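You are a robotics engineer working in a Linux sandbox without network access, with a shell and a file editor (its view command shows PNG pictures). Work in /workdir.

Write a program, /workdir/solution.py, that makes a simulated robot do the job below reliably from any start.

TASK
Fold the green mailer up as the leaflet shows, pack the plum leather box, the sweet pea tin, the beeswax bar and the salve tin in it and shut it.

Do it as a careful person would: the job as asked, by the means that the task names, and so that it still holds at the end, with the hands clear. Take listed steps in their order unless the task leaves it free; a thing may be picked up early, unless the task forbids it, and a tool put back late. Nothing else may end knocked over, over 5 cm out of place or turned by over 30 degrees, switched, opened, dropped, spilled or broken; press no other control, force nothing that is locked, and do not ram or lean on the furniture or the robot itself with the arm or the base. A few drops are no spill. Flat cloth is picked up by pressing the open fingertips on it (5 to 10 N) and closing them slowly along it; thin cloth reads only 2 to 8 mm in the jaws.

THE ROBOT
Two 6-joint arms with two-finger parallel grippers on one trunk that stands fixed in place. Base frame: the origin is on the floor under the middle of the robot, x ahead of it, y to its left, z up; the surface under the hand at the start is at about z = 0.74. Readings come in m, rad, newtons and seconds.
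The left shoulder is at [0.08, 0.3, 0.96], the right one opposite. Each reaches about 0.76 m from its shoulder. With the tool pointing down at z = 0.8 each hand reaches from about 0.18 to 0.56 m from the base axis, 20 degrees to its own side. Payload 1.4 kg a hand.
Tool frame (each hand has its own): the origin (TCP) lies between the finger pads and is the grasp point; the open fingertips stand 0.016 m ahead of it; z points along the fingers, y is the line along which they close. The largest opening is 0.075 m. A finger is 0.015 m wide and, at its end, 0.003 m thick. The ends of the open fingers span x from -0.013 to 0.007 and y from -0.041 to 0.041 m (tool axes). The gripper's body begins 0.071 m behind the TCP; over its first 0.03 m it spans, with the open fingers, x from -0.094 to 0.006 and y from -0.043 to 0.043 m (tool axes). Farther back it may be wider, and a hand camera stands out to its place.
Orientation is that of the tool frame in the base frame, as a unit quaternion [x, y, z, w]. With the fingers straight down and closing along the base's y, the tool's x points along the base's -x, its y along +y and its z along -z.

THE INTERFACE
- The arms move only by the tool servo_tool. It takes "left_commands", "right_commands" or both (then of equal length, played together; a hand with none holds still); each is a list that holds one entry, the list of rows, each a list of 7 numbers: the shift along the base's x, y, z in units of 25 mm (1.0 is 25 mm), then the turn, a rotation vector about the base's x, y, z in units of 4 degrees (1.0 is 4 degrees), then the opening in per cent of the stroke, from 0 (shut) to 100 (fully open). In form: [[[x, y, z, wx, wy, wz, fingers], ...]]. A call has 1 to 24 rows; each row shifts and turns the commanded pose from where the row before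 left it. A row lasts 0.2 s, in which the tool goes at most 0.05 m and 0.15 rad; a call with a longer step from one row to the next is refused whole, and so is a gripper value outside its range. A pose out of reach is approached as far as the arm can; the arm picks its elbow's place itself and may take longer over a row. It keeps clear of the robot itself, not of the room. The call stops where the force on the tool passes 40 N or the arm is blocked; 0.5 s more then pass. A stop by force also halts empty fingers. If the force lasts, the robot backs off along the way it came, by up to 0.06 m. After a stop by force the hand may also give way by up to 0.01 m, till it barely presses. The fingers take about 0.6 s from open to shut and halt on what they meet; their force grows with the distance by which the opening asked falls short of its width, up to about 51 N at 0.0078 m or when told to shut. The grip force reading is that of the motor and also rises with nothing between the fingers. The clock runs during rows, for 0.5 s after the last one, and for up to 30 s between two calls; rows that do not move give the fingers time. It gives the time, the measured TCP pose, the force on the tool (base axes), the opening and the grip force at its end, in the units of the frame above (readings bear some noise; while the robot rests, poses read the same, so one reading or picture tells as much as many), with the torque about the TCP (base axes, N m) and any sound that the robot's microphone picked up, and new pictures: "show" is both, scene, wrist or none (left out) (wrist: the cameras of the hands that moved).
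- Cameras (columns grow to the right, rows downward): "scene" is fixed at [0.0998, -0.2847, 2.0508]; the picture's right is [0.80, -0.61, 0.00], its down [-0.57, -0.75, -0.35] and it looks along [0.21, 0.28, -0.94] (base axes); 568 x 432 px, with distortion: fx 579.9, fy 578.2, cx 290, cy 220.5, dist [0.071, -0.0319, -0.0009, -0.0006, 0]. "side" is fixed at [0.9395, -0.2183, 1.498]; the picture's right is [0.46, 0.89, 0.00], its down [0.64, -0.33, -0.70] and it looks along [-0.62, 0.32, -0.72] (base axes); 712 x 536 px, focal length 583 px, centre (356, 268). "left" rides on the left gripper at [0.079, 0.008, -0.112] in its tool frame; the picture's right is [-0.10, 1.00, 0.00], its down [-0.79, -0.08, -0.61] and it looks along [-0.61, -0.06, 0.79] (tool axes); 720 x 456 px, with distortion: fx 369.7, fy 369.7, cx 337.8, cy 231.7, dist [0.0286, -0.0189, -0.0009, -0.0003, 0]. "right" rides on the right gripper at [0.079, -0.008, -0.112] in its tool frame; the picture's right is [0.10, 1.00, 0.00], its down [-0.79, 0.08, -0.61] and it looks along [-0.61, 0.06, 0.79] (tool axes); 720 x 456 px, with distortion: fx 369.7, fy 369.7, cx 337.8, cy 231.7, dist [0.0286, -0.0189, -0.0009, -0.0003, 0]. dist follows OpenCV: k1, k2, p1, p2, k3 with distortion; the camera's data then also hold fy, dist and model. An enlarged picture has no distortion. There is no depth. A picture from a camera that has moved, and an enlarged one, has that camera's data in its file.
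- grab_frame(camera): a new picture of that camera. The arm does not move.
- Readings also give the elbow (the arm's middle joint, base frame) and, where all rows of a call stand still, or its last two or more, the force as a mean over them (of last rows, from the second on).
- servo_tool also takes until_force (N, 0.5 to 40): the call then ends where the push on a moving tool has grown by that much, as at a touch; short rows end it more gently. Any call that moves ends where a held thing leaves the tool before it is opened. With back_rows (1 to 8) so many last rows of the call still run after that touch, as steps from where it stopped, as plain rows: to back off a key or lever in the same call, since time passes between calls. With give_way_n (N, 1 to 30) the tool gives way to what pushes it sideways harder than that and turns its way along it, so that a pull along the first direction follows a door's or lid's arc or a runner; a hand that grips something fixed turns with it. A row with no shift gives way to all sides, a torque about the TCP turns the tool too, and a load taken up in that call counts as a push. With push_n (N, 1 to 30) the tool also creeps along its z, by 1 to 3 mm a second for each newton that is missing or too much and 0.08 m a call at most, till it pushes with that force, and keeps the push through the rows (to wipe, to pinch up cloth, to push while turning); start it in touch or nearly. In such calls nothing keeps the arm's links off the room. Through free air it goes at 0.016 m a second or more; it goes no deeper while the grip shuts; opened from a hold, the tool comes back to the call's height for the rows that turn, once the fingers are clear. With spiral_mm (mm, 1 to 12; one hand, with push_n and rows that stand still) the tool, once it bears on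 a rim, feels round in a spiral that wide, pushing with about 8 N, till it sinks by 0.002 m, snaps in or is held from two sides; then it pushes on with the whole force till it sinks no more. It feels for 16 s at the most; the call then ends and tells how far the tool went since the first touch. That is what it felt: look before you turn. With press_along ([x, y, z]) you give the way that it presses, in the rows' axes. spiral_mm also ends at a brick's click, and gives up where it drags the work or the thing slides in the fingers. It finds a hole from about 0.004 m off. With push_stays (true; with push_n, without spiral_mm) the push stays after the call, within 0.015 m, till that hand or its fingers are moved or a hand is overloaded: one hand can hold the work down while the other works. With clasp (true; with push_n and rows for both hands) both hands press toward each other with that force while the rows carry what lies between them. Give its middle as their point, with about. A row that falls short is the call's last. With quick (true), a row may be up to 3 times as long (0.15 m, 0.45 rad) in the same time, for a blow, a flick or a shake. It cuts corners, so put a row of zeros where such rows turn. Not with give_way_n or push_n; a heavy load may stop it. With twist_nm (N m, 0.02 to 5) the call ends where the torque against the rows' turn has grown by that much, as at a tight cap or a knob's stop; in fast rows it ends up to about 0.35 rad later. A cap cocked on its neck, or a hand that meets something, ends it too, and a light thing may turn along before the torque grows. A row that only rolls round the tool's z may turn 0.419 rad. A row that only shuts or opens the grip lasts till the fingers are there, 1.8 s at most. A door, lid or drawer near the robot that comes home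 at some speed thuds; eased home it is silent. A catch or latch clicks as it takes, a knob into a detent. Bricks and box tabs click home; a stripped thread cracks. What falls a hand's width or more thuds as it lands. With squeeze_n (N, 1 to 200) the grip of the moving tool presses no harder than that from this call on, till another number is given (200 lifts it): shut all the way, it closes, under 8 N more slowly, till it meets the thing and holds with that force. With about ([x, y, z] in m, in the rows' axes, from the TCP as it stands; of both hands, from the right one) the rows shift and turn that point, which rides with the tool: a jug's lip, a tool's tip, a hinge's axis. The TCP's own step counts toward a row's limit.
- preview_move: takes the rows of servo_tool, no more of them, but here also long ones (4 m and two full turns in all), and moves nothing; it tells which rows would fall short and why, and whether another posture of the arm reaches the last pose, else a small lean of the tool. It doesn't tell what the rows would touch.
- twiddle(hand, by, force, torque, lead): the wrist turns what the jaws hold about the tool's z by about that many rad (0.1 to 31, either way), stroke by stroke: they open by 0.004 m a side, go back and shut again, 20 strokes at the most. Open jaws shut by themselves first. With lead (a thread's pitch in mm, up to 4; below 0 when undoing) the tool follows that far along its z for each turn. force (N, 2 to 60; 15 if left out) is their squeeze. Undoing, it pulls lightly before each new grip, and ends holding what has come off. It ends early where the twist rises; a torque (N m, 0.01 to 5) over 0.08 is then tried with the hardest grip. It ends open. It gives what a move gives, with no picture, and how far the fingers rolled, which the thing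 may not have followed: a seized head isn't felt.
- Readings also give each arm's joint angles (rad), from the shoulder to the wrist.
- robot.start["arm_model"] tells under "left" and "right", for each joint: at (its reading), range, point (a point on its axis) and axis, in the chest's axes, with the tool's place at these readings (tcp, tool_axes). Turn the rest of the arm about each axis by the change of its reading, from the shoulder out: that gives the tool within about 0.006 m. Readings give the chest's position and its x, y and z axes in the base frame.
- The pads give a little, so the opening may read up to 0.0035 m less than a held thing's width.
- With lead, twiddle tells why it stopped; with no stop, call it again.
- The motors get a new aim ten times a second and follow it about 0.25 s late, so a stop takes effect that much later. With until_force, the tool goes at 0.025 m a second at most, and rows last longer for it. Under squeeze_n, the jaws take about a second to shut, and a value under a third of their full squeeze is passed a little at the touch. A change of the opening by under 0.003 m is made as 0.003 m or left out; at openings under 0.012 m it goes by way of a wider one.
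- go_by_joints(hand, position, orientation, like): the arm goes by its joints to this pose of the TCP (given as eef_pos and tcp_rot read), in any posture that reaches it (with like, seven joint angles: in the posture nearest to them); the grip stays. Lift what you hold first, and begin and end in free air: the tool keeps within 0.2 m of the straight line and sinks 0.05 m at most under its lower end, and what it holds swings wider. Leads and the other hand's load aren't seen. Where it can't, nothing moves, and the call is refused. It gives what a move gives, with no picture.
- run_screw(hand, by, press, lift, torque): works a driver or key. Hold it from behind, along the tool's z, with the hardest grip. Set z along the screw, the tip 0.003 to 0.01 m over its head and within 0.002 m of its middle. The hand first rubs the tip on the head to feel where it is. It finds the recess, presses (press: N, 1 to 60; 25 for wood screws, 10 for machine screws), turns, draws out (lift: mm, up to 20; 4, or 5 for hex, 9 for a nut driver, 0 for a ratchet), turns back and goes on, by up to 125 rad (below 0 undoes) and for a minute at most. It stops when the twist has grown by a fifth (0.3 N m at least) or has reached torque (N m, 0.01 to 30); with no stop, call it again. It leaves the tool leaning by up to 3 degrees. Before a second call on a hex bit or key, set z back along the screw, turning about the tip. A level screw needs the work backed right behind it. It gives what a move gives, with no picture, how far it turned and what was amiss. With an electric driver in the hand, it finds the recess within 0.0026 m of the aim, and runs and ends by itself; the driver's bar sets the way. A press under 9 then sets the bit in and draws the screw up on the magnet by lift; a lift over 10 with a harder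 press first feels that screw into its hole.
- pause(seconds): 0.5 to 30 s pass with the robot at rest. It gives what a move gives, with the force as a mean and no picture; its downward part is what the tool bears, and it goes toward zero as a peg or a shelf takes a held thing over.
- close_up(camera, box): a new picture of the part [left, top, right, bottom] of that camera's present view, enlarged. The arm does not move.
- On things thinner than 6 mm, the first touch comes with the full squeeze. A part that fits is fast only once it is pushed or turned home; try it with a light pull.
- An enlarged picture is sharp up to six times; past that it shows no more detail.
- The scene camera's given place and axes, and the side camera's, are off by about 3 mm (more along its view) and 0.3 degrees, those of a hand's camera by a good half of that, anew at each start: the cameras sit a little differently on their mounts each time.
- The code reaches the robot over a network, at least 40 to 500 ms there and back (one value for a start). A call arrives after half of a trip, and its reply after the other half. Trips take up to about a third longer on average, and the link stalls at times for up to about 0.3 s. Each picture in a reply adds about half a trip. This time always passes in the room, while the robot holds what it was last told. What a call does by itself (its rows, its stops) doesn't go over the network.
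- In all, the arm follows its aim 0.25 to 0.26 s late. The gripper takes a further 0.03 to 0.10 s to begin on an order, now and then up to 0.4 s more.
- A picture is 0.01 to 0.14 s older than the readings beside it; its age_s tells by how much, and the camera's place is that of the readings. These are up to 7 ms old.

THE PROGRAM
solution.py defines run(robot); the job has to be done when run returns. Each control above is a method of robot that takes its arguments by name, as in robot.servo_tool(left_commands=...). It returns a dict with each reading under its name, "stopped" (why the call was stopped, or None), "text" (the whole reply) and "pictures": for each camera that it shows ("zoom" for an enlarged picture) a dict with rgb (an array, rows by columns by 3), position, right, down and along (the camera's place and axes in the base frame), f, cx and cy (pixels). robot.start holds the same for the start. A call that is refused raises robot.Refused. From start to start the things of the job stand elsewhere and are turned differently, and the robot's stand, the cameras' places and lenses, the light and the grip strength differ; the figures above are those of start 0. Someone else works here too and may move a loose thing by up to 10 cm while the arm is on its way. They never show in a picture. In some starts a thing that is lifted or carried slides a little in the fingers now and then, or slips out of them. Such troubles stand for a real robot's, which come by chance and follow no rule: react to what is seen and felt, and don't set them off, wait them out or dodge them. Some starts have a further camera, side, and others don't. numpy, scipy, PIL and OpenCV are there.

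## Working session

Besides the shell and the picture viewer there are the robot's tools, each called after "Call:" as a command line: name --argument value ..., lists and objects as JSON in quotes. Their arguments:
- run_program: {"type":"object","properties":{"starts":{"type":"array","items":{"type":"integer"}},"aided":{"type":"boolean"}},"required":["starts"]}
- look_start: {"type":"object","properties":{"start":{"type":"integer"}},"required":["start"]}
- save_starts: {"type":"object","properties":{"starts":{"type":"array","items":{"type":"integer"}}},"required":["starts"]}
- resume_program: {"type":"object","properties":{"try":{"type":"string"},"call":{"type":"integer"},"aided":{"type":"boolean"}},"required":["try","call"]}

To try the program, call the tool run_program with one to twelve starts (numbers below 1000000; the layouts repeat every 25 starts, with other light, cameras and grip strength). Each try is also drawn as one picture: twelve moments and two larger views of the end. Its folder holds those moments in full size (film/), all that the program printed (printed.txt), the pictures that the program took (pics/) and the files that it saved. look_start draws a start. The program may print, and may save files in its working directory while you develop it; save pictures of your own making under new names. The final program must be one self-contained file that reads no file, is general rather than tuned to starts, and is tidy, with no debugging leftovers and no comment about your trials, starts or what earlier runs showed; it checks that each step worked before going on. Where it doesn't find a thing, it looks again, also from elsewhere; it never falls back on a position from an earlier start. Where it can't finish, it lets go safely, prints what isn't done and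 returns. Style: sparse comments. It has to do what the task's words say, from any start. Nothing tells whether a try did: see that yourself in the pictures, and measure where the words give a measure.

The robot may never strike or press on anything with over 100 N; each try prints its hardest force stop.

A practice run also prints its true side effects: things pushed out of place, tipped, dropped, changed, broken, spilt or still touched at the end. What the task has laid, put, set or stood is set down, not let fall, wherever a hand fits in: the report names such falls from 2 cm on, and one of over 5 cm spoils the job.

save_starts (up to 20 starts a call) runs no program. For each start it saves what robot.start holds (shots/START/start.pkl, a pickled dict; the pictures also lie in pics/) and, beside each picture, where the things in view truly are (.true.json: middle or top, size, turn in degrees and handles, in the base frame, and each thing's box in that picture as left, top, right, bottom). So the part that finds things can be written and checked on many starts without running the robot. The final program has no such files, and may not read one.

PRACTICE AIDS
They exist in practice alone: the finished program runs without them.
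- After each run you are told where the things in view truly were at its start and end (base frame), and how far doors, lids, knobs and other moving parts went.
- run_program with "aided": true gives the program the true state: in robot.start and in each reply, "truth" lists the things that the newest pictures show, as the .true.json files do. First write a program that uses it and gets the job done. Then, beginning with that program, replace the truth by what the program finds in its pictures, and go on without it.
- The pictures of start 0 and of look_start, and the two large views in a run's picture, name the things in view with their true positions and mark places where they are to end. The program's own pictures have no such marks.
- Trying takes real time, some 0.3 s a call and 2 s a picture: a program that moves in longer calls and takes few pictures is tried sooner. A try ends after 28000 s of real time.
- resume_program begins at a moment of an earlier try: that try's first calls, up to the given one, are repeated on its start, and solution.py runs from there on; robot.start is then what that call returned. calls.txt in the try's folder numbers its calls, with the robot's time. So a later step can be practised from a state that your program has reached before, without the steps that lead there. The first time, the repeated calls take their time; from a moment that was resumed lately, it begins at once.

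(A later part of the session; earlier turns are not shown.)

```bash
cd /workdir; cat src/a_core.py src/b_model.py src/c_space.py
```

```text
from contextlib import suppress
from itertools import product

import cv2
import numpy as np
from scipy.spatial.transform import Rotation as Rot

HANDS = ('left', 'right')
SIDE = {'left': 1, 'right': -1}
OTHER = {'left': 'right', 'right': 'left'}
EX, EY, EZ = np.eye(3)
TABLE_Z = 0.74
rad, deg = np.radians, np.degrees


class Failure(Exception):
    pass


class Stopped(Failure):
    pass


def mm(*values):
    return np.array(values, float) / 1000


def unit(v):
    return np.asarray(v, float) / np.linalg.norm(v)


def rot(axis, angle):
    return cv2.Rodrigues(np.asarray(axis, float) * float(angle))[0]


def rotvec(R):
    return Rot.from_matrix(R).as_rotvec()


def pose(R=np.eye(3), p=(0, 0, 0)):
    T = np.zeros(np.broadcast_shapes(np.shape(R)[:-2], np.shape(p)[:-1]) + (4, 4))
    T[..., :3, :3], T[..., :3, 3], T[..., 3, 3] = R, p, 1
    return T


def inv(T):
    return pose(T[:3, :3].T, -T[:3, :3].T @ T[:3, 3])


def apply(T, X):
    return np.asarray(X, float) @ T[:3, :3].T + T[:3, 3]


def hinge(point, axis, angle):
    R = rot(axis, angle)
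    return pose(R, point - R @ point)


def shifted(T, by):
    return pose(p=by) @ T


def between(A, B, t):
    turn = rotvec(B[:3, :3] @ A[:3, :3].T)
    return pose(rot(turn, t) @ A[:3, :3], A[:3, 3] + t * (B[:3, 3] - A[:3, 3]))


def distance(A, B):
    return np.linalg.norm(A[:3, 3] - B[:3, 3]), np.linalg.norm(rotvec(A[:3, :3] @ B[:3, :3].T))


def heading(T):
    return np.arctan2(T[1, 0], T[0, 0])


def steps(first, last, size):
    return np.linspace(first, last, max(2, int(np.ceil(abs(last - first) / size)) + 1))


Q_MIN = np.array([-2.583, -1.536, 0.035, -1.536, 0.035, -2.059])
Q_MAX = np.array([3.019, 2.059, 3.054, 1.536, 3.107, 2.059])
STIFFNESS = np.array([80, 80, 80, 10, 10, 10.0])
UPPER_ARM, FOREARM = 0.264, np.hypot(0.245, 0.06)
DOWN = np.diag([-1.0, 1.0, -1.0])
TIP = mm(0, 0, 16)
STROKE = 0.075


def joint_frames(hand, q):
    """Tool pose, and a point and the axis of each joint."""
    s = SIDE[hand]
    q0, q1, q2, q3, q4, q5 = np.moveaxis(q, -1, 0)[..., None]
    ahead = np.cos(q0) * EX - s * np.sin(q0) * EY
    across = np.cos(q0) * EY + s * np.sin(q0) * EX

    def slanted(angle):
        return np.sin(angle) * ahead + np.cos(angle) * EZ

    foot = 0 * ahead + (0.06, 0.3 * s, 0.96)
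    shoulder = foot + 0.02 * ahead
    elbow = shoulder + UPPER_ARM * slanted(q1)
    top = elbow + 0.245 * slanted(q1 + q2) + 0.06 * slanted(q1 + q2 - np.pi / 2)
    down, forward = slanted(q1 + q2 + q3), slanted(q1 + q2 + q3 - np.pi / 2)
    wrist = top + 0.074 * down
    z, side = np.sin(q4) * down - s * np.cos(q4) * across, np.sin(q4) * across + s * np.cos(q4) * down
    x, y = -np.cos(q5) * forward - s * np.sin(q5) * side, np.cos(q5) * side - s * np.sin(q5) * forward
    return (pose(np.stack([x, y, z], -1), wrist + 0.044 * x + 0.1663 * z),
            np.stack([foot, shoulder, elbow, top, wrist, wrist], -2),
            np.stack([0 * ahead - s * EZ, across, across, across, s * forward, -s * z], -2))


def give(hand, q, push):
    """How far the soft joints' aims must lead for the fingertips to exert this force."""
    T, points, axes = joint_frames(hand, q)
    tip = T[..., None, :3, :] @ (*TIP, 1)
    return np.cross(axes, tip - points) @ np.asarray(push, float) / STIFFNESS


def solve_joints(hand, T):
    """Elbow-up joint angles for tool poses; the elbow's angle is negative where the arm is too short."""
    s = SIDE[hand]
    x, y, z = np.moveaxis(T[..., :3, :] @ (-0.044, 0, -0.1663, 1) - (0.06, 0.3 * s, 0.96), -1, 0)
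    yaw = np.arctan2(y, x)
    R = T[..., :3, :3] @ DOWN
    cos, sin = np.cos(yaw)[..., None], np.sin(yaw)[..., None]
    ahead, across = cos * R[..., 0, :] + sin * R[..., 1, :], cos * R[..., 1, :] - sin * R[..., 0, :]
    pitch = np.arctan2(ahead[..., 2], R[..., 2, 2])
    lean = -np.arcsin(np.clip(across[..., 2], -1, 1))
    roll = np.arctan2(across[..., 0], across[..., 1])
    u, v = np.hypot(x, y) - 0.02 + 0.074 * np.sin(pitch), z + 0.074 * np.cos(pitch)
    c = (u * u + v * v - UPPER_ARM ** 2 - FOREARM ** 2) / (2 * UPPER_ARM * FOREARM)
    bend = np.arccos(np.clip(c, -1, 1))
    shoulder = np.arctan2(u, v) - np.arctan2(FOREARM * np.sin(bend), UPPER_ARM + FOREARM * np.cos(bend))
    elbow = np.where(c > 1, -c, bend + np.arctan2(0.06, 0.245))
    return np.stack([-s * yaw, shoulder, elbow, pitch + np.pi - shoulder - elbow, np.pi / 2 + s * lean, s * roll], -1)


def joint_room(q):
    return np.minimum(np.minimum(q - Q_MIN, Q_MAX - q).min(-1), q[..., 2] - 0.5)


# The blank, in its own frame: origin under the middle of the floor, x toward the lid, y to the left.
CARD = 0.0028


class Panel:
    def __init__(self, parent, point, axis, outline, holes=()):
        self.parent, self.axis, self.point = parent, np.array(axis, float), mm(*point, 500 * CARD)
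        self.rings = [np.array(ring, float) / 1000 for ring in (outline, *holes)]
        self.length = np.ptp(self.rings[0] @ self.axis[:2])
        hull = cv2.convexHull(np.array(outline, np.float32))[:, 0] / 1000
        sides = np.roll(hull, -1, 0) - hull
        self.walls = np.c_[sides[:, 1], -sides[:, 0]] / np.linalg.norm(sides, axis=1)[:, None]
        self.limits = (self.walls * hull).sum(1)
        spots, normals = [], []
        for k, ring in enumerate(self.rings):
            ahead = np.roll(ring, -1, 0)
            sense = np.sign((ring[:, 0] * ahead[:, 1] - ring[:, 1] * ahead[:, 0]).sum()) * (-1 if k else 1)
            for a, b in zip(ring, ahead):
                n = int(round(np.linalg.norm(b - a) / 0.005))
                for t in (np.arange(n) + 0.5) / max(n, 1):
                    spots.append([*(a + t * (b - a)), 0])
                    normals.append(sense * unit([b[1] - a[1], a[0] - b[0], 0]))
        self.spots, self.normals = np.array(spots), np.array(normals)

    def beyond(self, flat):
        return (self.walls @ flat.T - self.limits[:, None]).max(0)


def make_panels():
    def both(half):
        return half + [(x, -y) for x, y in half[::-1]]

    def wide(half):
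        return half + [(-x, y) for x, y in half[::-1]]

    slots = [[(a * 21.5, b * 98.8), (a * 49, b * 98.8), (a * 49, b * 104), (a * 21.5, b * 104)]
             for a in (1, -1) for b in (1, -1)]
    panels = {
        'floor': Panel(None, (0, 0), EZ, both([(-66.5, 108.2), (66.5, 108.2)]), slots),
        'front': Panel('floor', (-66.5, 0), EY, both(
            [(-123.3, 2), (-124.8, 5.6), (-128.4, 9.5), (-134, 11.3), (-134, 105), (-66.5, 105)])),
        'back': Panel('floor', (66.5, 0), -EY, both([(66.5, 105), (134.2, 105)])),
        'lid': Panel('back', (134.2, 0), -EY, both([(134.2, 97.5), (263.5, 97.5)])),
        'tuck': Panel('lid', (263.5, 0), -EY, both(
            [(263.5, 91.8), (302, 91.8), (311, 90.3), (317.7, 86.5), (323.3, 78.8), (325, 70)]))}
    ear = [(70, 104.8), (70, 162.5), (73.5, 166.6), (116, 166.6), (129, 142.5), (131.3, 104.8)]
    for hand, s in SIDE.items():
        for name, parent, at, outline in (
                ('front ear', 'front', 104.8, [(-x, y) for x, y in ear]),
                ('back ear', 'back', 104.8, ear),
                ('outer', 'floor', 108.2, wide([(68, 108.2), (68, 176.3)])),
                ('top', hand + ' outer', 176.3, wide([(64, 176.3), (64, 183.1)])),
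                ('inner', hand + ' top', 183.1, wide([(62.8, 183.1), (60.5, 248.3)])),
                ('wing', 'lid', 96, [(137, 96), (139, 106.5), (143, 115), (151, 126), (162.3, 136.3),
                                     (191.8, 155.2), (235.8, 155.2), (257.6, 96)])):
            panels[f'{hand} {name}'] = Panel(parent, (0, s * at), s * EX, [(x, s * y) for x, y in outline])
    for name, panel in panels.items():
        outside = (panel.spots + 0.0007 * panel.normals)[:, :2]
        panel.cut = np.all([other.beyond(outside) > 0 for other in panels.values() if other is not panel], 0)
        panel.chain = [] if panel.parent is None else panels[panel.parent].chain + [name]
    return panels


PANELS = make_panels()
FOLDS = [name for name in PANELS if name != 'floor']


def panel_poses(M, angles):
    """Pose of each panel, from the floor's pose and the fold angles in degrees."""
    poses = {'floor': M}
    for name in FOLDS:
        panel = PANELS[name]
        poses[name] = poses[panel.parent] @ hinge(panel.point, panel.axis, rad(angles.get(name, 0)))
    return poses


def first_hit(eye, targets, poses, skip=None):
    """How far along each ray (1 at its target) the first panel lies."""
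    nearest = np.full(len(targets), np.inf)
    for name, T in poses.items():
        if name != skip:
            start = (eye - T[:3, 3]) @ T[:3, :3]
            rays = (targets - eye) @ T[:3, :3]
            t = (np.clip(start[2], 0, CARD) - start[2]) / (rays[:, 2] + 1e-12)
            hit = (t > 0) & (PANELS[name].beyond(start[:2] + t[:, None] * rays[:, :2]) < 0)
            nearest[hit] = np.minimum(nearest[hit], t[hit])
    return nearest


def finger_balls():
    """Rows of x, y (outward from the pad), z and radius in mm."""
    balls = []
    for z, r, n in ((14.5, 1.5, 3), (8, 2, 3), (0, 2.4, 4), (-10, 3, 5), (-22, 5, 5), (-36, 8, 5), (-52, 11, 5), (-64, 12, 5)):
        slant = max(-94, -6 - (16 - z) * 88 / 73)
        for t in np.linspace(0, 1, n):
            thick = max(min(r, 3), r * (1 - 0.4 * t))
            balls.append((6 - r + t * (slant + 1.5 * thick - 6 + r), thick, z, thick))
    return balls


def tool_balls(hand, finger, rail):
    """Centres, radii and the jaw that carries each."""
    eye = np.array([90, 8 * SIDE[hand], -122])
    balls = [(x, jaw * y, z, r, jaw) for x, y, z, r in finger for jaw in (1, -1)]
    balls += [(*ball, 0) for ball in rail]
    balls += [(-44, 0, -115, 32, 0), (-44, 0, -140, 33, 0), (-44, 0, -170, 42, 0), (*eye, 20, 0)]
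    balls += [(*(eye * (t, t, 1)), 10, 0) for t in (0, 0.22, 0.44, 0.66)]
    balls = np.array(balls, float)
    return balls[:, :3] / 1000, balls[:, 3] / 1000, balls[:, 4]


FINE = {hand: tool_balls(hand, finger_balls(),
                         [(x, y, -86, 15) for x in (-79, -56, -32, -9) for y in (-28, 0, 28)]
                         + [(x, y, -78, 7) for x in (-87, -1) for y in (-36, 36)]) for hand in HANDS}
COARSE = {hand: tool_balls(hand, [(-3, 2, 4, 13), (-17, 5, -22, 24), (-14, 10, -55, 25), (-48, 9, -50, 24), (-81, 11, -64, 19)],
                           [(x, y, -85, 28) for x in (-74, -14) for y in (-23, 23)]) for hand in HANDS}
LINK_RADII = mm(41, 42, 41, 35, 35, 35, 52, 52, 46, 38, 38, 38)


def body(hand, q, gap, model):
    """Centres and radii of balls that cover the hand and the arm, for several sets of joint angles."""
    centres, radii, jaws = model[hand]
    centres = centres + np.outer(jaws * gap / 2, EY)
    T, points, axes = joint_frames(hand, np.reshape(q, (-1, 6)))
    _, shoulder, elbow, top, wrist, _ = points.transpose(1, 0, 2)
    knee = elbow + (top - elbow) * 0.29 + np.cross(top - elbow, axes[:, 1]) * 0.175
    links = [wrist + 0.063 * SIDE[hand] * axes[:, 4], (wrist + top) / 2] + [top + t * (knee - top) for t in (0, 0.24, 0.48, 0.72, 1)]
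    links += [(knee + elbow) / 2] + [elbow + t * (shoulder - elbow) for t in (0, 0.25, 0.5, 0.75)]
    tool = centres @ T[:, :3, :3].transpose(0, 2, 1) + T[:, None, :3, 3]
    return np.concatenate([tool, np.stack(links, 1)], 1), np.r_[radii, LINK_RADII]


def box_distance(X, T, half):
    beyond = np.abs(apply(inv(T), X)) - half
    return np.linalg.norm(np.maximum(beyond, 0), axis=-1) + np.minimum(beyond.max(-1), 0)


STAND = [(pose(p=(0.025, 0, 0.82)), mm(135, 440, 30)), (pose(p=(-0.1, 0, 1.2)), mm(40, 40, 400))]
MARGINS = np.r_[np.clip(0.14 * np.linalg.norm(FINE['left'][0] - TIP, axis=1) - 0.003, -0.002, 0.014), np.full(len(LINK_RADII), 0.016)]
ARM_MARGIN, STAND_MARGIN = 0.024, 0.016
TIGHT = 60


def stand_room(X, radii):
    return np.min([(box_distance(X[:, :-3], *box) - radii[:-3]).min(1) for box in STAND], 0)


def apart(left, right):
    (X, a), (Y, b) = left, right
    return (np.linalg.norm(X[:, :, None] - Y[:, None], axis=-1) - a[:, None] - b).min((1, 2))


def overlap(X, radii, others):
    flat, (centres, sizes) = X.reshape(-1, 3).astype(np.float32), (np.float32(part) for part in others)
    room = np.sqrt(np.abs((flat ** 2).sum(1) + (centres ** 2).sum(1)[:, None] - 2 * centres @ flat.T)) - sizes[:, None]
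    return (radii - room.min(0).reshape(X.shape[:2])).max(1)


class Space:
    """What a hand keeps clear of: the table, panels, boxes, the robot's stand and the other arm.

    The arms keep apart both where they are and where their aims lead, as the robot's own check asks."""

    def __init__(self, panels, boxes=(), arm=None, lead=None):
        self.panels, self.boxes, self.arm, self.lead = panels, list(boxes), arm, lead

    def beside(self, hand, T, gap, push=(0, 0, 0)):
        q = solve_joints(hand, T)
        arm, lead = ((X[0], radii) for X, radii in (body(hand, a, gap, COARSE) for a in (q, q + give(hand, q, push))))
        return Space(self.panels, self.boxes, arm, lead)

    def room(self, X, reach):
        room = X[:, 2] - TABLE_Z
        for T, half in self.boxes:
            near = np.flatnonzero(X[:, 2] < T[2, 3] + np.abs(T[2, :3]) @ half + reach)
            room[near] = np.minimum(room[near], box_distance(X[near], T, half))
        for name, T in self.panels.items():
            off = np.abs(X @ T[:3, 2] - T[:3, 3] @ T[:3, 2] - CARD / 2) - CARD / 2
            near = np.flatnonzero(off < reach)
            flat = (X[near] - T[:3, 3]) @ T[:3, :2]
            beyond = PANELS[name].beyond(flat)
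            room[near] = np.minimum(room[near], np.hypot(np.maximum(beyond, 0), np.maximum(off[near], 0)))
        return room

    def cost(self, hand, T, gap, extra=0.0, push=(0, 0, 0)):
        """Roughly the square, in mm, of how much room is missing at each tool pose; over TIGHT is too little."""
        q = solve_joints(hand, T)
        cost = (np.maximum(0.16 - joint_room(q), 0) * 75) ** 2
        live = np.flatnonzero(cost < 400)
        cost[cost >= 400] = 1e4
        if not len(live):
            return cost
        places = [(q[live], self.arm)]
        if np.any(push) or self.arm and np.any(self.arm[0] != self.lead[0]):
            lead = q[live] + give(hand, q[live], push)
            cost[live] += (np.maximum(0.06 - joint_room(lead), 0) * 100) ** 2
            places.append((lead, self.lead))
        lack = np.zeros(len(live))
        for angles, other in places:
            X, radii = body(hand, angles, gap, COARSE)
            lack = np.maximum(lack, STAND_MARGIN - stand_room(X, radii))
            if other:
                lack = np.maximum(lack, overlap(X, radii, other) + ARM_MARGIN + extra)
        cost[live] += (800 * lack) ** 2
        live = live[cost[live] < 400]
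        X, radii = body(hand, q[live], gap, FINE)
        reach = np.tile(radii + MARGINS + extra, len(live))
        lack = 1000 * np.maximum(reach - self.room(X.reshape(-1, 3), reach), 0).reshape(X.shape[:2])
        cost[live] += 0.7 * lack.max(1, initial=0) ** 2 + 0.15 * (lack ** 2).sum(1)
        return cost


def orientations():
    k = np.arange(190) + 0.5
    tilt, bearing = np.arccos(1 - 1.1 * k / len(k)), k * np.pi * (3 - 5 ** 0.5)
    leans = Rot.from_rotvec(np.c_[np.cos(bearing), np.sin(bearing), 0 * k] * tilt[:, None]).as_matrix()
    return np.array([lean @ rot(EZ, roll) @ DOWN for lean in leans for roll in rad(np.arange(0, 360, 15))])


ORIENTATIONS = orientations()
JITTER = Rot.from_rotvec(np.r_[[[0, 0, 0]], np.random.default_rng(0).normal(0, rad(4), (120, 3))]).as_matrix()


class Station:
    """A moment of a stroke: place(R) gives the tool poses for orientations R, and what each costs."""

    def __init__(self, space, gap=0.0, push=(0, 0, 0), place=None):
        self.place, self.space, self.gap, self.push = place, space, gap, push


def steer(hand, stations):
    """Tool poses through the stations that keep the most room and turn little, and the worst cost among them."""
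    options = [ORIENTATIONS] * len(stations)
    for _ in range(3):
        layers, total = [], None
        for station, R in zip(stations, options):
            T, wish = station.place(R)
            T, wish = T[wish < 200], wish[wish < 200]
            cost = station.space.cost(hand, T, station.gap, push=station.push)
            keep = np.flatnonzero(cost < 400)
            if not len(keep):
                return None, np.inf
            T, cost, own = T[keep], cost[keep], (cost + wish)[keep]
            came = None
            if layers:
                agree = (T[:, :3, :3].reshape(-1, 9) @ layers[-1][0][:, :3, :3].reshape(-1, 9).T).astype(np.float32)
                turn = (3 - agree) * deg(1) ** 2
                through = total.astype(np.float32) + 0.02 * turn + 2 * np.maximum(turn - 22 ** 2, 0)
                came = through.argmin(1)
                own = own + through[np.arange(len(came)), came]
            layers.append((T, cost, came))
            total = own
        k, path, worst = total.argmin(), [], 0
        for T, cost, came in layers[::-1]:
            path.insert(0, T[k])
            worst = max(worst, cost[k])
            k = None if came is None else came[k]
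        options = [JITTER @ T[:3, :3] for T in path]
    if max(distance(A, B)[1] for A, B in zip(path, path[1:])) > rad(30):
        worst = max(worst, 2 * TIGHT)
    return path, worst


def choose(hand, strokes, stations, wish):
    """The best of several whole strokes (stroke, station, 4, 4), and its worst cost."""
    worst, total = np.zeros(len(strokes)), np.array(wish, float)
    for k, station in enumerate(stations):
        live = np.flatnonzero(worst < 400)
        cost = station.space.cost(hand, strokes[live, k], station.gap, push=station.push)
        worst[live] = np.maximum(worst[live], cost)
        total[live] += cost / len(stations)
    best = np.argmin(total + worst)
    return best, worst[best]


def joint_line(hand, A, B, step=0.02):
    a, b = solve_joints(hand, A), solve_joints(hand, B)
    shift, turn = distance(A, B)
    n = int(np.ceil(max(shift, 0.22 * turn, 0.2 * np.abs(a - b).max(), step) / step))
    return joint_frames(hand, a + np.arange(1, n + 1)[:, None] / n * (b - a))[0]


def route(hand, A, B, gap, space):
    """A clear way between two tool poses, as a list of poses, or None."""
    extra = 0.008
    allowed = max(20, 10 + 1.3 * space.cost(hand, np.array([A, B]), gap, extra).max())
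    random = np.random.default_rng(1)

    def leg(C, D):
        return all(space.cost(hand, joint_line(hand, C, D, step), gap, extra).max() < allowed for step in (0.04, 0.008))

    def exits(T):
        found = [T]
        for length in (0.04, 0.08, 0.13):
            for way in (EZ, -T[:3, 2], unit(EZ + SIDE[hand] * EY), SIDE[hand] * EY, unit(EZ - EX)):
                C = shifted(T, length * way)
                if space.cost(hand, np.array([C]), gap, extra)[0] < 20 and leg(T, C):
                    found.append(C)
        return found

    if leg(A, B):
        return list(joint_line(hand, A, B))
    starts, ends = exits(A), exits(B)
    ways = [(C, D) for C in starts for D in ends]
    ways.sort(key=lambda way: sum(distance(*pair)[0] for pair in zip((A, *way), (*way, B))))
    ways = ways[1:40]
    for k in range(150):
        C, D = starts[random.integers(len(starts))], ends[random.integers(len(ends))]
        via = between(C, D, random.uniform(0.2, 0.8))
        spread = 0.03 + 0.0008 * k
        via = pose(rot(random.normal(0, 4 * spread, 3), 1) @ via[:3, :3],
                   via[:3, 3] + spread * (random.normal(0, 1, 3) + EZ + SIDE[hand] * EY / 2))
        if space.cost(hand, np.array([via]), gap, extra)[0] < 20:
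            ways.append((C, via, D))
    for way in ways:
        if all(leg(C, D) for C, D in zip(way, way[1:])):
            return [T for C, D in zip((A, *way), (*way, B)) if C is not D for T in joint_line(hand, C, D)]
    return None
```

```bash
cd /workdir; cat src/d_view.py src/e_motion.py src/f_sight.py
```

```text
CHEST = pose(p=(0, 0, 0.96))
CORNERS = np.array([[a, b, c] for a in (-1, 1) for b in (-1, 1) for c in (-1, 1)])


class View:
    """A picture with its camera, and its pixels sorted by colour."""

    def __init__(self, camera, picture, arm=None):
        axes = np.c_[picture['right'], picture['down'], picture['along']]
        self.camera, self.T = camera, pose(Rot.from_matrix(axes).as_matrix(), picture['position'])
        self.mount, self.q = (inv(joint_frames(camera, arm.q)[0]) @ self.T, arm.links) if arm else (self.T, None)
        self.f = np.array([picture['f'], picture.get('fy') or picture['f']])
        self.c = np.array([picture['cx'], picture['cy']]) - 0.5
        self.dist = np.zeros(5) if picture.get('dist') is None else np.array(picture['dist'], float)
        self.rgb = cv2.GaussianBlur(np.asarray(picture['rgb'], np.float32), (0, 0), 0.7)
        self.shape = self.rgb.shape[:2]
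        r, g, b = cv2.split(self.rgb)
        self.tint = g - np.maximum(r, b)
        self.green = self.tint / (self.rgb.max(-1) + 12)
        self.hidden = np.zeros(self.shape, np.uint8)

    def pixels(self, X):
        """Pixels of points given in the camera's frame."""
        z = np.maximum(X[..., 2], 0.004)
        x, y = X[..., 0] / z, X[..., 1] / z
        k1, k2, p1, p2, k3 = self.dist
        r2 = np.minimum(x * x + y * y, 1.8)
        g = 1 + r2 * (k1 + r2 * (k2 + r2 * k3))
        xy = np.stack([x * g + p1 * 2 * x * y + p2 * (r2 + 2 * x * x), y * g + p1 * (r2 + 2 * y * y) + p2 * 2 * x * y], -1)
        return xy * self.f + self.c

    def project(self, X):
        return self.pixels(apply(inv(self.T), X))

    def depth(self, X):
        return (X - self.T[:3, 3]) @ self.T[:3, 2]

    def sample(self, image, uv, outside=0):
        flat = np.ascontiguousarray(uv, np.float32).reshape(-1, 2)
        padded = np.resize(flat, (max(1, -(-len(flat) // 1000)), 1000, 2))
        got = cv2.remap(image, padded, None, cv2.INTER_LINEAR, borderMode=cv2.BORDER_CONSTANT, borderValue=outside)
        return got.reshape((-1,) + image.shape[2:])[:len(flat)].reshape(uv.shape[:-1] + image.shape[2:])

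    def shows(self, uv):
        return self.sample(self.hidden, uv, 1) == 0

    def hide(self, balls, boxes):
        self.hidden[:] = 0
        if self.camera in HANDS:
            self.hidden[int(0.775 * self.shape[0]):] = 1
        for X, radii in balls:
            for uv, z, r in zip(self.project(X), self.depth(X), radii):
                if z > r + 0.03 and np.abs(uv).max() < 3000:
                    cv2.circle(self.hidden, tuple(np.round(uv).astype(int)), int(self.f[0] * (1.15 * r + 0.003) / z), 1, -1)
        for T, half in boxes:
            X = apply(T, CORNERS * half)
            if self.depth(X).min() > 0.03:
                cv2.fillConvexPoly(self.hidden, cv2.convexHull(np.clip(self.project(X), -9e3, 9e3).astype(np.int32)), 1)

    def edges(self, poses, names):
        """For each panel: the points where its face should be seen to end, and the way out in the picture."""
        eye, found = self.T[:3, 3], []
        for name in names:
            panel, T = PANELS[name], poses[name]
            spots = panel.spots + CARD * EZ * (apply(inv(T), eye)[2] > 0)
            X, out = apply(T, spots), panel.normals @ T[:3, :3].T
            sight = eye - X
            sight /= np.linalg.norm(sight, axis=1)[:, None]
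            uv, scale = self.project(X), self.f[0] / np.maximum(self.depth(X), 0.01)
            along = np.cross(T[:3, 2], out)
            t = self.project(X + 0.001 * along) - uv
            n = np.c_[t[:, 1], -t[:, 0]] / (np.linalg.norm(t, axis=1)[:, None] + 1e-9)
            n *= np.where(((self.project(X + 0.001 * out) - uv) * n).sum(1) < 0, -1, 1)[:, None]
            ok = (self.depth(X) > 0.04) & self.shows(uv) & (np.abs(sight @ T[:3, 2]) * scale > 70)
            across = np.cross(along, sight)
            across *= (np.sign((across * out).sum(1)) / (np.linalg.norm(across, axis=1) + 1e-9))[:, None]
            rim = np.abs((across @ T[:3, 2])) * CARD * scale * ((sight * out).sum(1) > 0) * panel.cut
            found.append((name, spots[ok], X[ok], uv[ok], n[ok], across[ok] / scale[ok, None], rim[ok]))
        edges = []
        for name, spots, X, uv, n, pixel, rim in found:
            if len(X):
                front = first_hit(eye, np.r_[X - 2 * pixel, X + 2.5 * pixel], poses, name).reshape(2, -1)
                ok = (front.min(0) > 0.998) & ((rim > 1.3) | (front[1] == np.inf))
                edges.append((name, spots[ok], uv[ok], n[ok]))
        return edges

    def green_ends(self, uv, n, reach):
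        """How far along n the nearest end of the green lies; nan where there is none within reach."""
        most = int(reach.max())
        offsets = np.arange(-most - 3, most + 4)
        line = uv[:, None] + offsets[:, None] * n[:, None]
        green, tint, clear = self.sample(self.green, line), self.sample(self.tint, line), self.shows(line)
        drop = tint[:, 2:-4] - tint[:, 4:-2]
        before, after = np.maximum(green[:, :-6], green[:, 1:-5]), np.minimum(green[:, 4:-2], green[:, 5:-1])
        good = (before > 0.06) & (after < 0.45 * before) & clear[:, :-6] & clear[:, 6:] & (drop > 3)
        good[:, 1:-1] &= (drop[:, 1:-1] >= drop[:, :-2]) & (drop[:, 1:-1] > drop[:, 2:])
        good[:, [0, -1]] = False
        good &= np.abs(offsets[3:-3]) <= reach[:, None]
        k = np.clip(np.where(good, np.abs(offsets[3:-3]), 1e3).argmin(1), 1, 2 * most - 1)
        a, b, c = (drop[np.arange(len(k)), k + d] for d in (-1, 0, 1))
        return np.where(good.any(1), offsets[k + 3] + 0.5 * (a - c) / np.minimum(a - 2 * b + c, -1e-6), np.nan)


def twists(axes, points):
    return np.c_[axes, np.cross(points, axes)]


def slides(axes):
    return np.c_[np.zeros((len(axes), 3)), axes]


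def nudge(T, d):
    return T @ pose(rot(d[3:], 1), d[:3])


class Belief:
    """What is known of the joints' offsets, the cameras' places, the mailer's place and its fold angles."""

    def __init__(self):
        def mount(shift, turn):
            return [shift / 1000] * 3 + [rad(turn)] * 3

        parts = {'place': [0.015, 0.015, rad(3)], 'scene': mount(5, 0.3), 'side': mount(5, 0.3), 'trunk': mm(5, 3, 3, 3, 5, 25)}
        for hand in HANDS:
            parts.update({hand + ' joints': mm(20, 8, 10, 32, 30, 50), hand: mount(1.7, 0.2), hand + ' play': mount(0.6, 0.14)})
        parts.update({name: [rad(0.1)] for name in FOLDS})
        ends = np.cumsum([len(part) for part in parts.values()])
        self.at = {name: slice(end - len(part), end) for (name, part), end in zip(parts.items(), ends)}
        self.first = np.concatenate(list(parts.values()))
        self.x, self.P = np.zeros(ends[-1]), np.diag(self.first ** 2)
        self['trunk'][:] = mm(0, 1, -3, 0, -24, 0)
        for hand in HANDS:
            self[hand + ' joints'][:] = mm(0, 10, -6, 0, 0, 0)

    def __getitem__(self, name):
        return self.x[self.at[name]]

    def set(self, name, value, sigma):
        at = self.at[name]
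        self.x[at], self.P[at], self.P[:, at] = value, 0, 0
        self.P[at, at] = np.diag(np.broadcast_to(np.square(sigma), at.stop - at.start))

    def loosen(self, name, sigma):
        at = self.at[name]
        self.P[at, at] += np.diag(np.broadcast_to(np.square(sigma), at.stop - at.start))

    def doubt(self, name):
        return np.sqrt(np.diag(self.P)[self.at[name]])

    @property
    def M(self):
        x, y, yaw = self['place']
        return pose(rot(EZ, yaw), (x, y, TABLE_Z))

    @property
    def angles(self):
        return {name: deg(self[name][0]) for name in FOLDS}

    def poses(self, changes=None):
        return panel_poses(self.M, {**self.angles, **(changes or {})})

    @property
    def trunk(self):
        return nudge(CHEST, self['trunk']) @ inv(CHEST)

    def tool(self, hand, q):
        return self.trunk @ joint_frames(hand, q + self[hand + ' joints'])[0]

    def joints(self, hand, T):
        return solve_joints(hand, inv(self.trunk) @ T) - self[hand + ' joints']

    def aim(self, view):
        """Put the view's camera where it is believed to be; returns how each unknown moves the world in it."""
        camera, moves = view.camera, np.zeros((len(self.x), 6))
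        if camera in HANDS:
            T, points, axes = joint_frames(camera, view.q + self[camera + ' joints'])
            view.T = nudge(self.trunk @ T @ view.mount, self[camera] + self[camera + ' play'])
            moves[self.at[camera + ' joints']] = -twists(axes @ self.trunk[:3, :3].T, apply(self.trunk, points))
            moves[self.at['trunk']] = -np.r_[slides(np.eye(3)), twists(np.eye(3), CHEST[:3, 3])]
        else:
            view.T = nudge(view.mount, self[camera])
        axes = view.T[:3, :3].T
        for name in (camera, camera + ' play'):
            if name in self.at:
                moves[self.at[name]] = -np.r_[slides(axes), twists(axes, view.T[:3, 3])]
        moves[self.at['place']] = np.r_[slides([EX, EY]), twists([EZ], self.M[:3, 3])]
        return moves

    def rows(self, view, moves, poses, name, spots, n):
        X = apply(poses[name], spots)
        uv = view.project(X)
        slope = np.stack([((view.project(X + 1e-4 * e) - uv) * n).sum(1) / 1e-4 for e in np.eye(3)], 1)
        moves = moves.copy()
        for fold in PANELS[name].chain:
            T = poses[fold]
            moves[self.at[fold]] = twists([T[:3, :3] @ PANELS[fold].axis], apply(T, PANELS[fold].point))
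        return np.c_[np.cross(X, slope), slope] @ moves.T, np.hypot(0.6, 0.0004 * np.linalg.norm(slope, axis=1))

    def fit(self, views, schedule=(1, 0.7, 0.5, 0.3, 0.17, 0.08, 0, 0)):
        """Fit all unknowns to the card's edges; returns for each panel how many were expected and found."""
        for hand in HANDS:
            self.set(hand + ' play', 0, self.first[self.at[hand + ' play']])
        prior, root = self.x.copy(), np.linalg.cholesky(self.P + 1e-14 * np.eye(len(self.x)))
        H, u = np.eye(len(prior)), np.zeros(len(prior))
        for share in schedule:
            poses, parts, tally = self.poses(), [], {name: np.zeros(2) for name in PANELS}
            for view in views:
                moves = self.aim(view)
                for name, spots, uv, n in view.edges(poses, PANELS):
                    if len(spots):
                        J, noise = self.rows(view, moves, poses, name, spots, n)
                        J = J @ root
                        reach = np.clip(2.5 * share * np.linalg.norm(J, axis=1), 2 + 2 * noise, 55)
                        off = view.green_ends(uv, n, reach)
                        ok = np.isfinite(off)
                        tally[name] += len(ok), (np.abs(off[ok]) < 2.5 * noise[ok]).sum()
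                        parts.append((J[ok], off[ok], np.maximum(noise, reach / 5)[ok]))
            if not parts:
                break
            J, off, scale = (np.concatenate(part) for part in zip(*parts))
            step = np.zeros(len(u))
            for _ in range(6):
                w = 0.25 / (scale ** 2 + (off - J @ step) ** 2)
                H = J.T @ (w[:, None] * J) + np.eye(len(u))
                step = np.linalg.solve(H, J.T @ (w * off) - u)
            u += step
            self.x = prior + root @ u
        self.P = root @ np.linalg.solve(H, root.T)
        for view in views:
            self.aim(view)
        return tally

    def probes(self, view):
        """Points that should look green (+1) and points round them that should not (-1), in the mailer's frame."""
        poses = self.poses()
        inner = [apply(poses[name], (panel.spots - 0.008 * panel.normals)[::4]) for name, panel in PANELS.items() if 'top' not in name]
        outer = [apply(poses[name], (panel.spots + 0.012 * panel.normals)[::3]) for name, panel in PANELS.items()]
        inner, outer = np.concatenate(inner), np.concatenate(outer)
        outer = outer[first_hit(view.T[:3, 3], outer, poses) == np.inf]
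        weights = np.r_[np.full(len(inner), 1 / len(inner)), np.full(len(outer), -1 / max(len(outer), 1))]
        return apply(inv(self.M), np.r_[inner, outer]), weights

    def search(self, views, span, turn):
        """Move the mailer to where its shape covers the green best; returns how well, from -1 to 1."""
        for step in (0.016, 0.004):
            shifts = np.arange(-span, span + 1e-6, step)
            shifts = np.stack(np.meshgrid(shifts, shifts, [0]), -1).reshape(-1, 1, 3)
            turns = steps(-turn, turn, 5 * step)
            score, seen = np.zeros((2, len(turns), len(shifts)))
            for view in views:
                X, weights = self.probes(view)
                green = np.clip(view.green / 0.05 - 1, -1, 1) * (view.hidden == 0)
                for k, angle in enumerate(turns):
                    uv = view.project(apply(self.M @ pose(rot(EZ, angle)), X) + shifts)
                    score[k] += view.sample(green, uv) @ weights
                    seen[k] += view.shows(uv) @ np.abs(weights)
            k, best = np.unravel_index((score / np.sqrt(seen + 0.3)).argmax(), score.shape)
            self.x[self.at['place']] += (*shifts[best, 0, :2], turns[k])
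            span, turn = step, 5 * step
        return score[k, best] / (seen[k, best] + 0.1)

    def scan(self, views, fold):
        """Set a fold to the angle at which the most of its edges are seen."""
        now, doubt = deg(self[fold][0]), deg(self.doubt(fold)[0])
        names = [name for name, panel in PANELS.items() if fold in panel.chain]
        angles, scores = steps(max(now - 3 * doubt, -20), min(now + 3 * doubt, 180), 3), []
        for angle in angles:
            poses, score = self.poses({fold: angle}), -((angle - now) / doubt) ** 2 / 2
            for view in views:
                edges = view.edges(poses, names)
                if sum(len(edge[1]) for edge in edges):
                    X = np.concatenate([apply(poses[name], spots) for name, spots, _, _ in edges])
                    uv, n = (np.concatenate([edge[k] for edge in edges]) for k in (2, 3))
                    reach = 2 + 0.002 * view.f[0] / view.depth(X)
                    off = np.nan_to_num(view.green_ends(uv, n, reach), nan=99)
                    score += (np.maximum(1 - (off / reach) ** 2, 0) - 0.4).sum()
            scores.append(score)
        self.set(fold, rad(angles[np.argmax(scores)]), rad(min(doubt, 4)))


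FLEX, BACKLASH = mm(1.3, 1.3, 1.3, 9, 14, 10), mm(2.7, 0.7, 0, 2.2, 1.8, 1.8)
FRICTION, FRICTION_RISE = mm(6.3, 9.5, 1, 9, 9, 9), mm(1.5, 1.6, 3.5, 6, 9, 6)
WRIST_LAG = np.array([0, 0, 0, 0.8, 0.8, 0.8])


def loads(hand, q, push):
    """Torque on each joint from the arm's weight and from the fingertips' push."""
    T, points, axes = joint_frames(hand, q)
    masses = ((1.4, points[1:3].mean(0), 2), (1.0, points[2:4].mean(0), 3), (0.45, points[4], 4), (0.9, apply(T, (-0.03, 0, -0.09)), 6))
    weight = sum(9.81 * mass * np.cross(centre - points, axes)[:, 2] * (np.arange(6) < joints) for mass, centre, joints in masses)
    return weight - give(hand, q, push) * STIFFNESS


def slack(load, way):
    """How far each link stands from where its motor reads."""
    return FLEX * load + BACKLASH * np.clip(4 * load - way * np.maximum(1 - np.abs(4 * load), 0), -1, 1)


class Aim:
    """A wanted true tool pose, with the jaws' opening and the force that the fingertips are to exert."""

    def __init__(self, T, gap=None, push=(0, 0, 0), rows=0.01):
        self.T, self.gap, self.push, self.rows = T, gap, np.array(push, float), rows


class Arm:
    """Turns wanted poses into commands that allow for the joints' offsets, friction and softness."""

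    def __init__(self, hand, reading, belief):
        self.hand, self.belief = hand, belief
        self.read(reading)
        self.restart(STROKE)

    def read(self, reading):
        self.q = np.delete(reading[self.hand + '_joint angles'], 2)
        self.gap = reading[self.hand + '_finger_gap']
        self.force = np.array(reading[self.hand + '_ft_force'])

    def restart(self, gap):
        self.way, self.trim, self.push = np.zeros(6), np.zeros(6), np.zeros(3)
        self.wanted, self.path = self.q, self.links
        self.sent, self.aim = joint_frames(self.hand, self.q)[0], Aim(self.T, gap)

    @property
    def links(self):
        return self.q + slack(loads(self.hand, self.q, self.push), self.way)

    @property
    def T(self):
        return self.belief.tool(self.hand, self.links)

    def command(self, aim):
        """The joint angles that are wanted, and those to be asked for."""
        q = self.belief.joints(self.hand, aim.T)
        moved, load = q - self.path, loads(self.hand, q, aim.push)
        self.way = np.clip(self.way + moved / 0.002, -1, 1)
        self.trim = self.trim * np.exp(-np.abs(moved) / 0.03)
        self.path, self.wanted, self.aim, self.push = q, q - slack(load, self.way), aim, aim.push
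        return q, self.wanted + self.way * (FRICTION + FRICTION_RISE * np.abs(load)) + self.trim + give(self.hand, q, aim.push)

    def correct(self):
        """Lean on each joint that has stuck short of its place."""
        miss = self.wanted - self.q
        off = np.abs(miss) > np.array([1.5, 1.5, 1.5, 3, 3, 8]) / 1000
        turned = off & (np.sign(miss) != self.way)
        self.trim = np.where(turned, 0, self.trim + off * np.clip(miss, -0.012, 0.012))
        self.way = np.where(off, np.sign(miss), self.way)

    def follow(self, aims):
        """The poses to ask for, with a lead for the wrist, which lags behind the other joints."""
        first = self.path
        path, asked = (np.array(part) for part in zip(*map(self.command, aims)))
        path = np.vstack([first, path, path[-1]])
        asked += WRIST_LAG * (path[2:] - path[:-2]) / 2
        return joint_frames(self.hand, np.clip(asked, Q_MIN + 0.01, Q_MAX - 0.01))[0]

    def rows_to(self, T, gap, n):
        rows, self.sent = [row(self.sent, T, gap, n)] * n, T
        return rows


def row(A, B, gap, parts=1):
    shift, turn = (B[:3, 3] - A[:3, 3]) / 0.025, deg(rotvec(B[:3, :3] @ A[:3, :3].T)) / 4
    return [float(v) for v in (*shift / parts, *turn / parts, np.clip(100 * gap / STROKE, 0, 100))]


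def spread(last, path, step, turn):
    """One aim a row along a list of aims, at an even pace."""
    aims = [last]
    for aim in path:
        aims.append(Aim(aim.T, aims[-1].gap if aim.gap is None else aim.gap, aim.push, aim.rows))
    lengths = [max(d / step, a / turn, np.linalg.norm(A.push - B.push) / 8, B.rows)
               for A, B in zip(aims, aims[1:]) for d, a in [distance(A.T, B.T)]]
    marks = np.r_[0, np.cumsum(lengths)]

    def at(share):
        k = min(np.searchsorted(marks, share * marks[-1] - 1e-9), len(lengths))
        A, B, t = aims[k - 1], aims[k], (share * marks[-1] - marks[k - 1]) / lengths[k - 1]
        return Aim(between(A.T, B.T, t), B.gap, A.push + t * (B.push - A.push))

    return marks[-1], at


class Rig:
    def __init__(self, robot):
        self.robot, self.belief = robot, Belief()
        self.arms = {hand: Arm(hand, robot.start, self.belief) for hand in HANDS}

    def call(self, control, **arguments):
        reply = getattr(self.robot, control)(**arguments)
        if 'left_joint angles' in reply:
            for arm in self.arms.values():
                arm.read(reply)
        return reply

    def move(self, paths, step=0.025, turn=0.11, rest=0, **options):
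        """Take the hands together along their lists of aims."""
        saved = {hand: dict(vars(arm)) for hand, arm in self.arms.items()}
        paths = {hand: spread(self.arms[hand].aim, path, step, turn) for hand, path in paths.items()}
        count = int(np.ceil(max(length for length, _ in paths.values())))
        aims = {hand: [at(min(k / count, 1)) for k in range(1, count + rest + 2)] for hand, (_, at) in paths.items()}
        asked = {hand: self.arms[hand].follow(aims[hand]) for hand in paths}
        rows, sent = {hand: [] for hand in paths}, {hand: [] for hand in HANDS}
        for k in range(count + rest + 1):
            n = int(np.ceil(max(max(d / 0.049, a / 0.148, 1) for hand in paths for d, a in [distance(self.arms[hand].sent, asked[hand][k])])))
            for hand in paths:
                rows[hand] += self.arms[hand].rows_to(asked[hand][k], aims[hand][k].gap, n)
            for hand, arm in self.arms.items():
                sent[hand] += [arm.sent] * n
        if not self.allowed({hand: np.array(poses) for hand, poses in sent.items()}, saved):
            for hand, arm in self.arms.items():
                vars(arm).update(saved[hand])
            raise Failure('the arms would come too near each other')
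        for first in range(0, len(sent['left']), 24):
            reply = self.call('servo_tool', **{hand + '_commands': [r[first:first + 24]] for hand, r in rows.items()}, **options)
            if reply['stopped'] or 'out of reach' in reply['text']:
                for hand in paths:
                    self.realign(hand, reply['stopped'])
                raise Stopped(f"a hand was held up ({reply['stopped'] or 'out of reach'})")

    def allowed(self, sent, saved):
        """Where the way is tight, ask the robot whether it would follow it."""
        balls = {hand: body(hand, solve_joints(hand, poses), self.arms[hand].aim.gap, COARSE) for hand, poses in sent.items()}
        room = apart(*balls.values())
        for X, radii in balls.values():
            room = np.minimum(room, stand_room(X, radii))
        tight = [k for k in np.argsort(room)[:8] if room[k] < 0.012]
        if not tight:
            return True
        rows = {}
        for hand, poses in sent.items():
            picked = [saved[hand]['sent'], *poses[sorted({*tight, *range(0, max(tight), len(poses) // 15 + 1)})]]
            rows[hand + '_commands'] = [[row(A, B, self.arms[hand].aim.gap) for A, B in zip(picked, picked[1:])]]
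        return 'fall short' not in self.call('preview_move', **rows)['text']

    def realign(self, hand, stopped):
        arm = self.arms[hand]
        T = joint_frames(hand, arm.q)[0]
        if not stopped:
            with suppress(self.robot.Refused):
                self.call('go_by_joints', hand=hand, position=T[:3, 3].tolist(),
                          orientation=Rot.from_matrix(T[:3, :3]).as_quat().tolist())
        arm.restart(arm.aim.gap)
        arm.sent = T

    def settle(self, hands, within=0.002, tries=2):
        for _ in range(tries):
            late = [hand for hand in hands if distance(self.arms[hand].T, self.arms[hand].aim.T)[0] > within]
            if not late:
                return
            for hand in late:
                self.arms[hand].correct()
            self.move({hand: [self.arms[hand].aim] for hand in late})


class Sight(Rig):
    """Keeps the belief up to date from pictures."""

    def __init__(self, robot):
        super().__init__(robot)
        self.things, self.fixtures, self.fixed = {}, [], {}

    def view(self, camera, picture):
        view = View(camera, picture, self.arms.get(camera))
        self.belief.aim(view)
        balls = [body(hand, arm.links + self.belief[hand + ' joints'], arm.gap, FINE) for hand, arm in self.arms.items()]
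        view.hide([(apply(self.belief.trunk, X[0]), radii) for X, radii in balls], STAND[:1] + list(self.things.values()))
        return view

    def grab(self, camera):
        return self.view(camera, self.call('grab_frame', camera=camera)['pictures'][camera])

    def zoom(self, camera, points):
        """An enlarged view of these points by a fixed camera."""
        whole = self.fixed[camera]
        uv, size = whole.project(points), np.array(whole.shape[::-1])
        half = np.clip((np.ptp(uv, axis=0) / size).max() + 0.06, 0.17, 1) * size / 2
        middle = np.clip((uv.min(0) + uv.max(0)) / 2, half, size - half)
        box = [int(v) for v in (*(middle - half), *(middle + half))]
        return self.view(camera, self.call('close_up', camera=camera, box=box)['pictures']['zoom'])

    def outline(self):
        return np.concatenate([apply(T, PANELS[name].spots[::6]) for name, T in self.belief.poses().items()])

    def look(self, cameras=None, folds=()):
        """Refit the mailer to new pictures, after a search over the angles of the folds named."""
        views = [self.grab(camera) if camera in HANDS else self.zoom(camera, self.outline())
                 for camera in cameras or (*self.fixed, *HANDS)]
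        for fold in folds:
            self.belief.scan(views, fold)
        return self.belief.fit(views)
```

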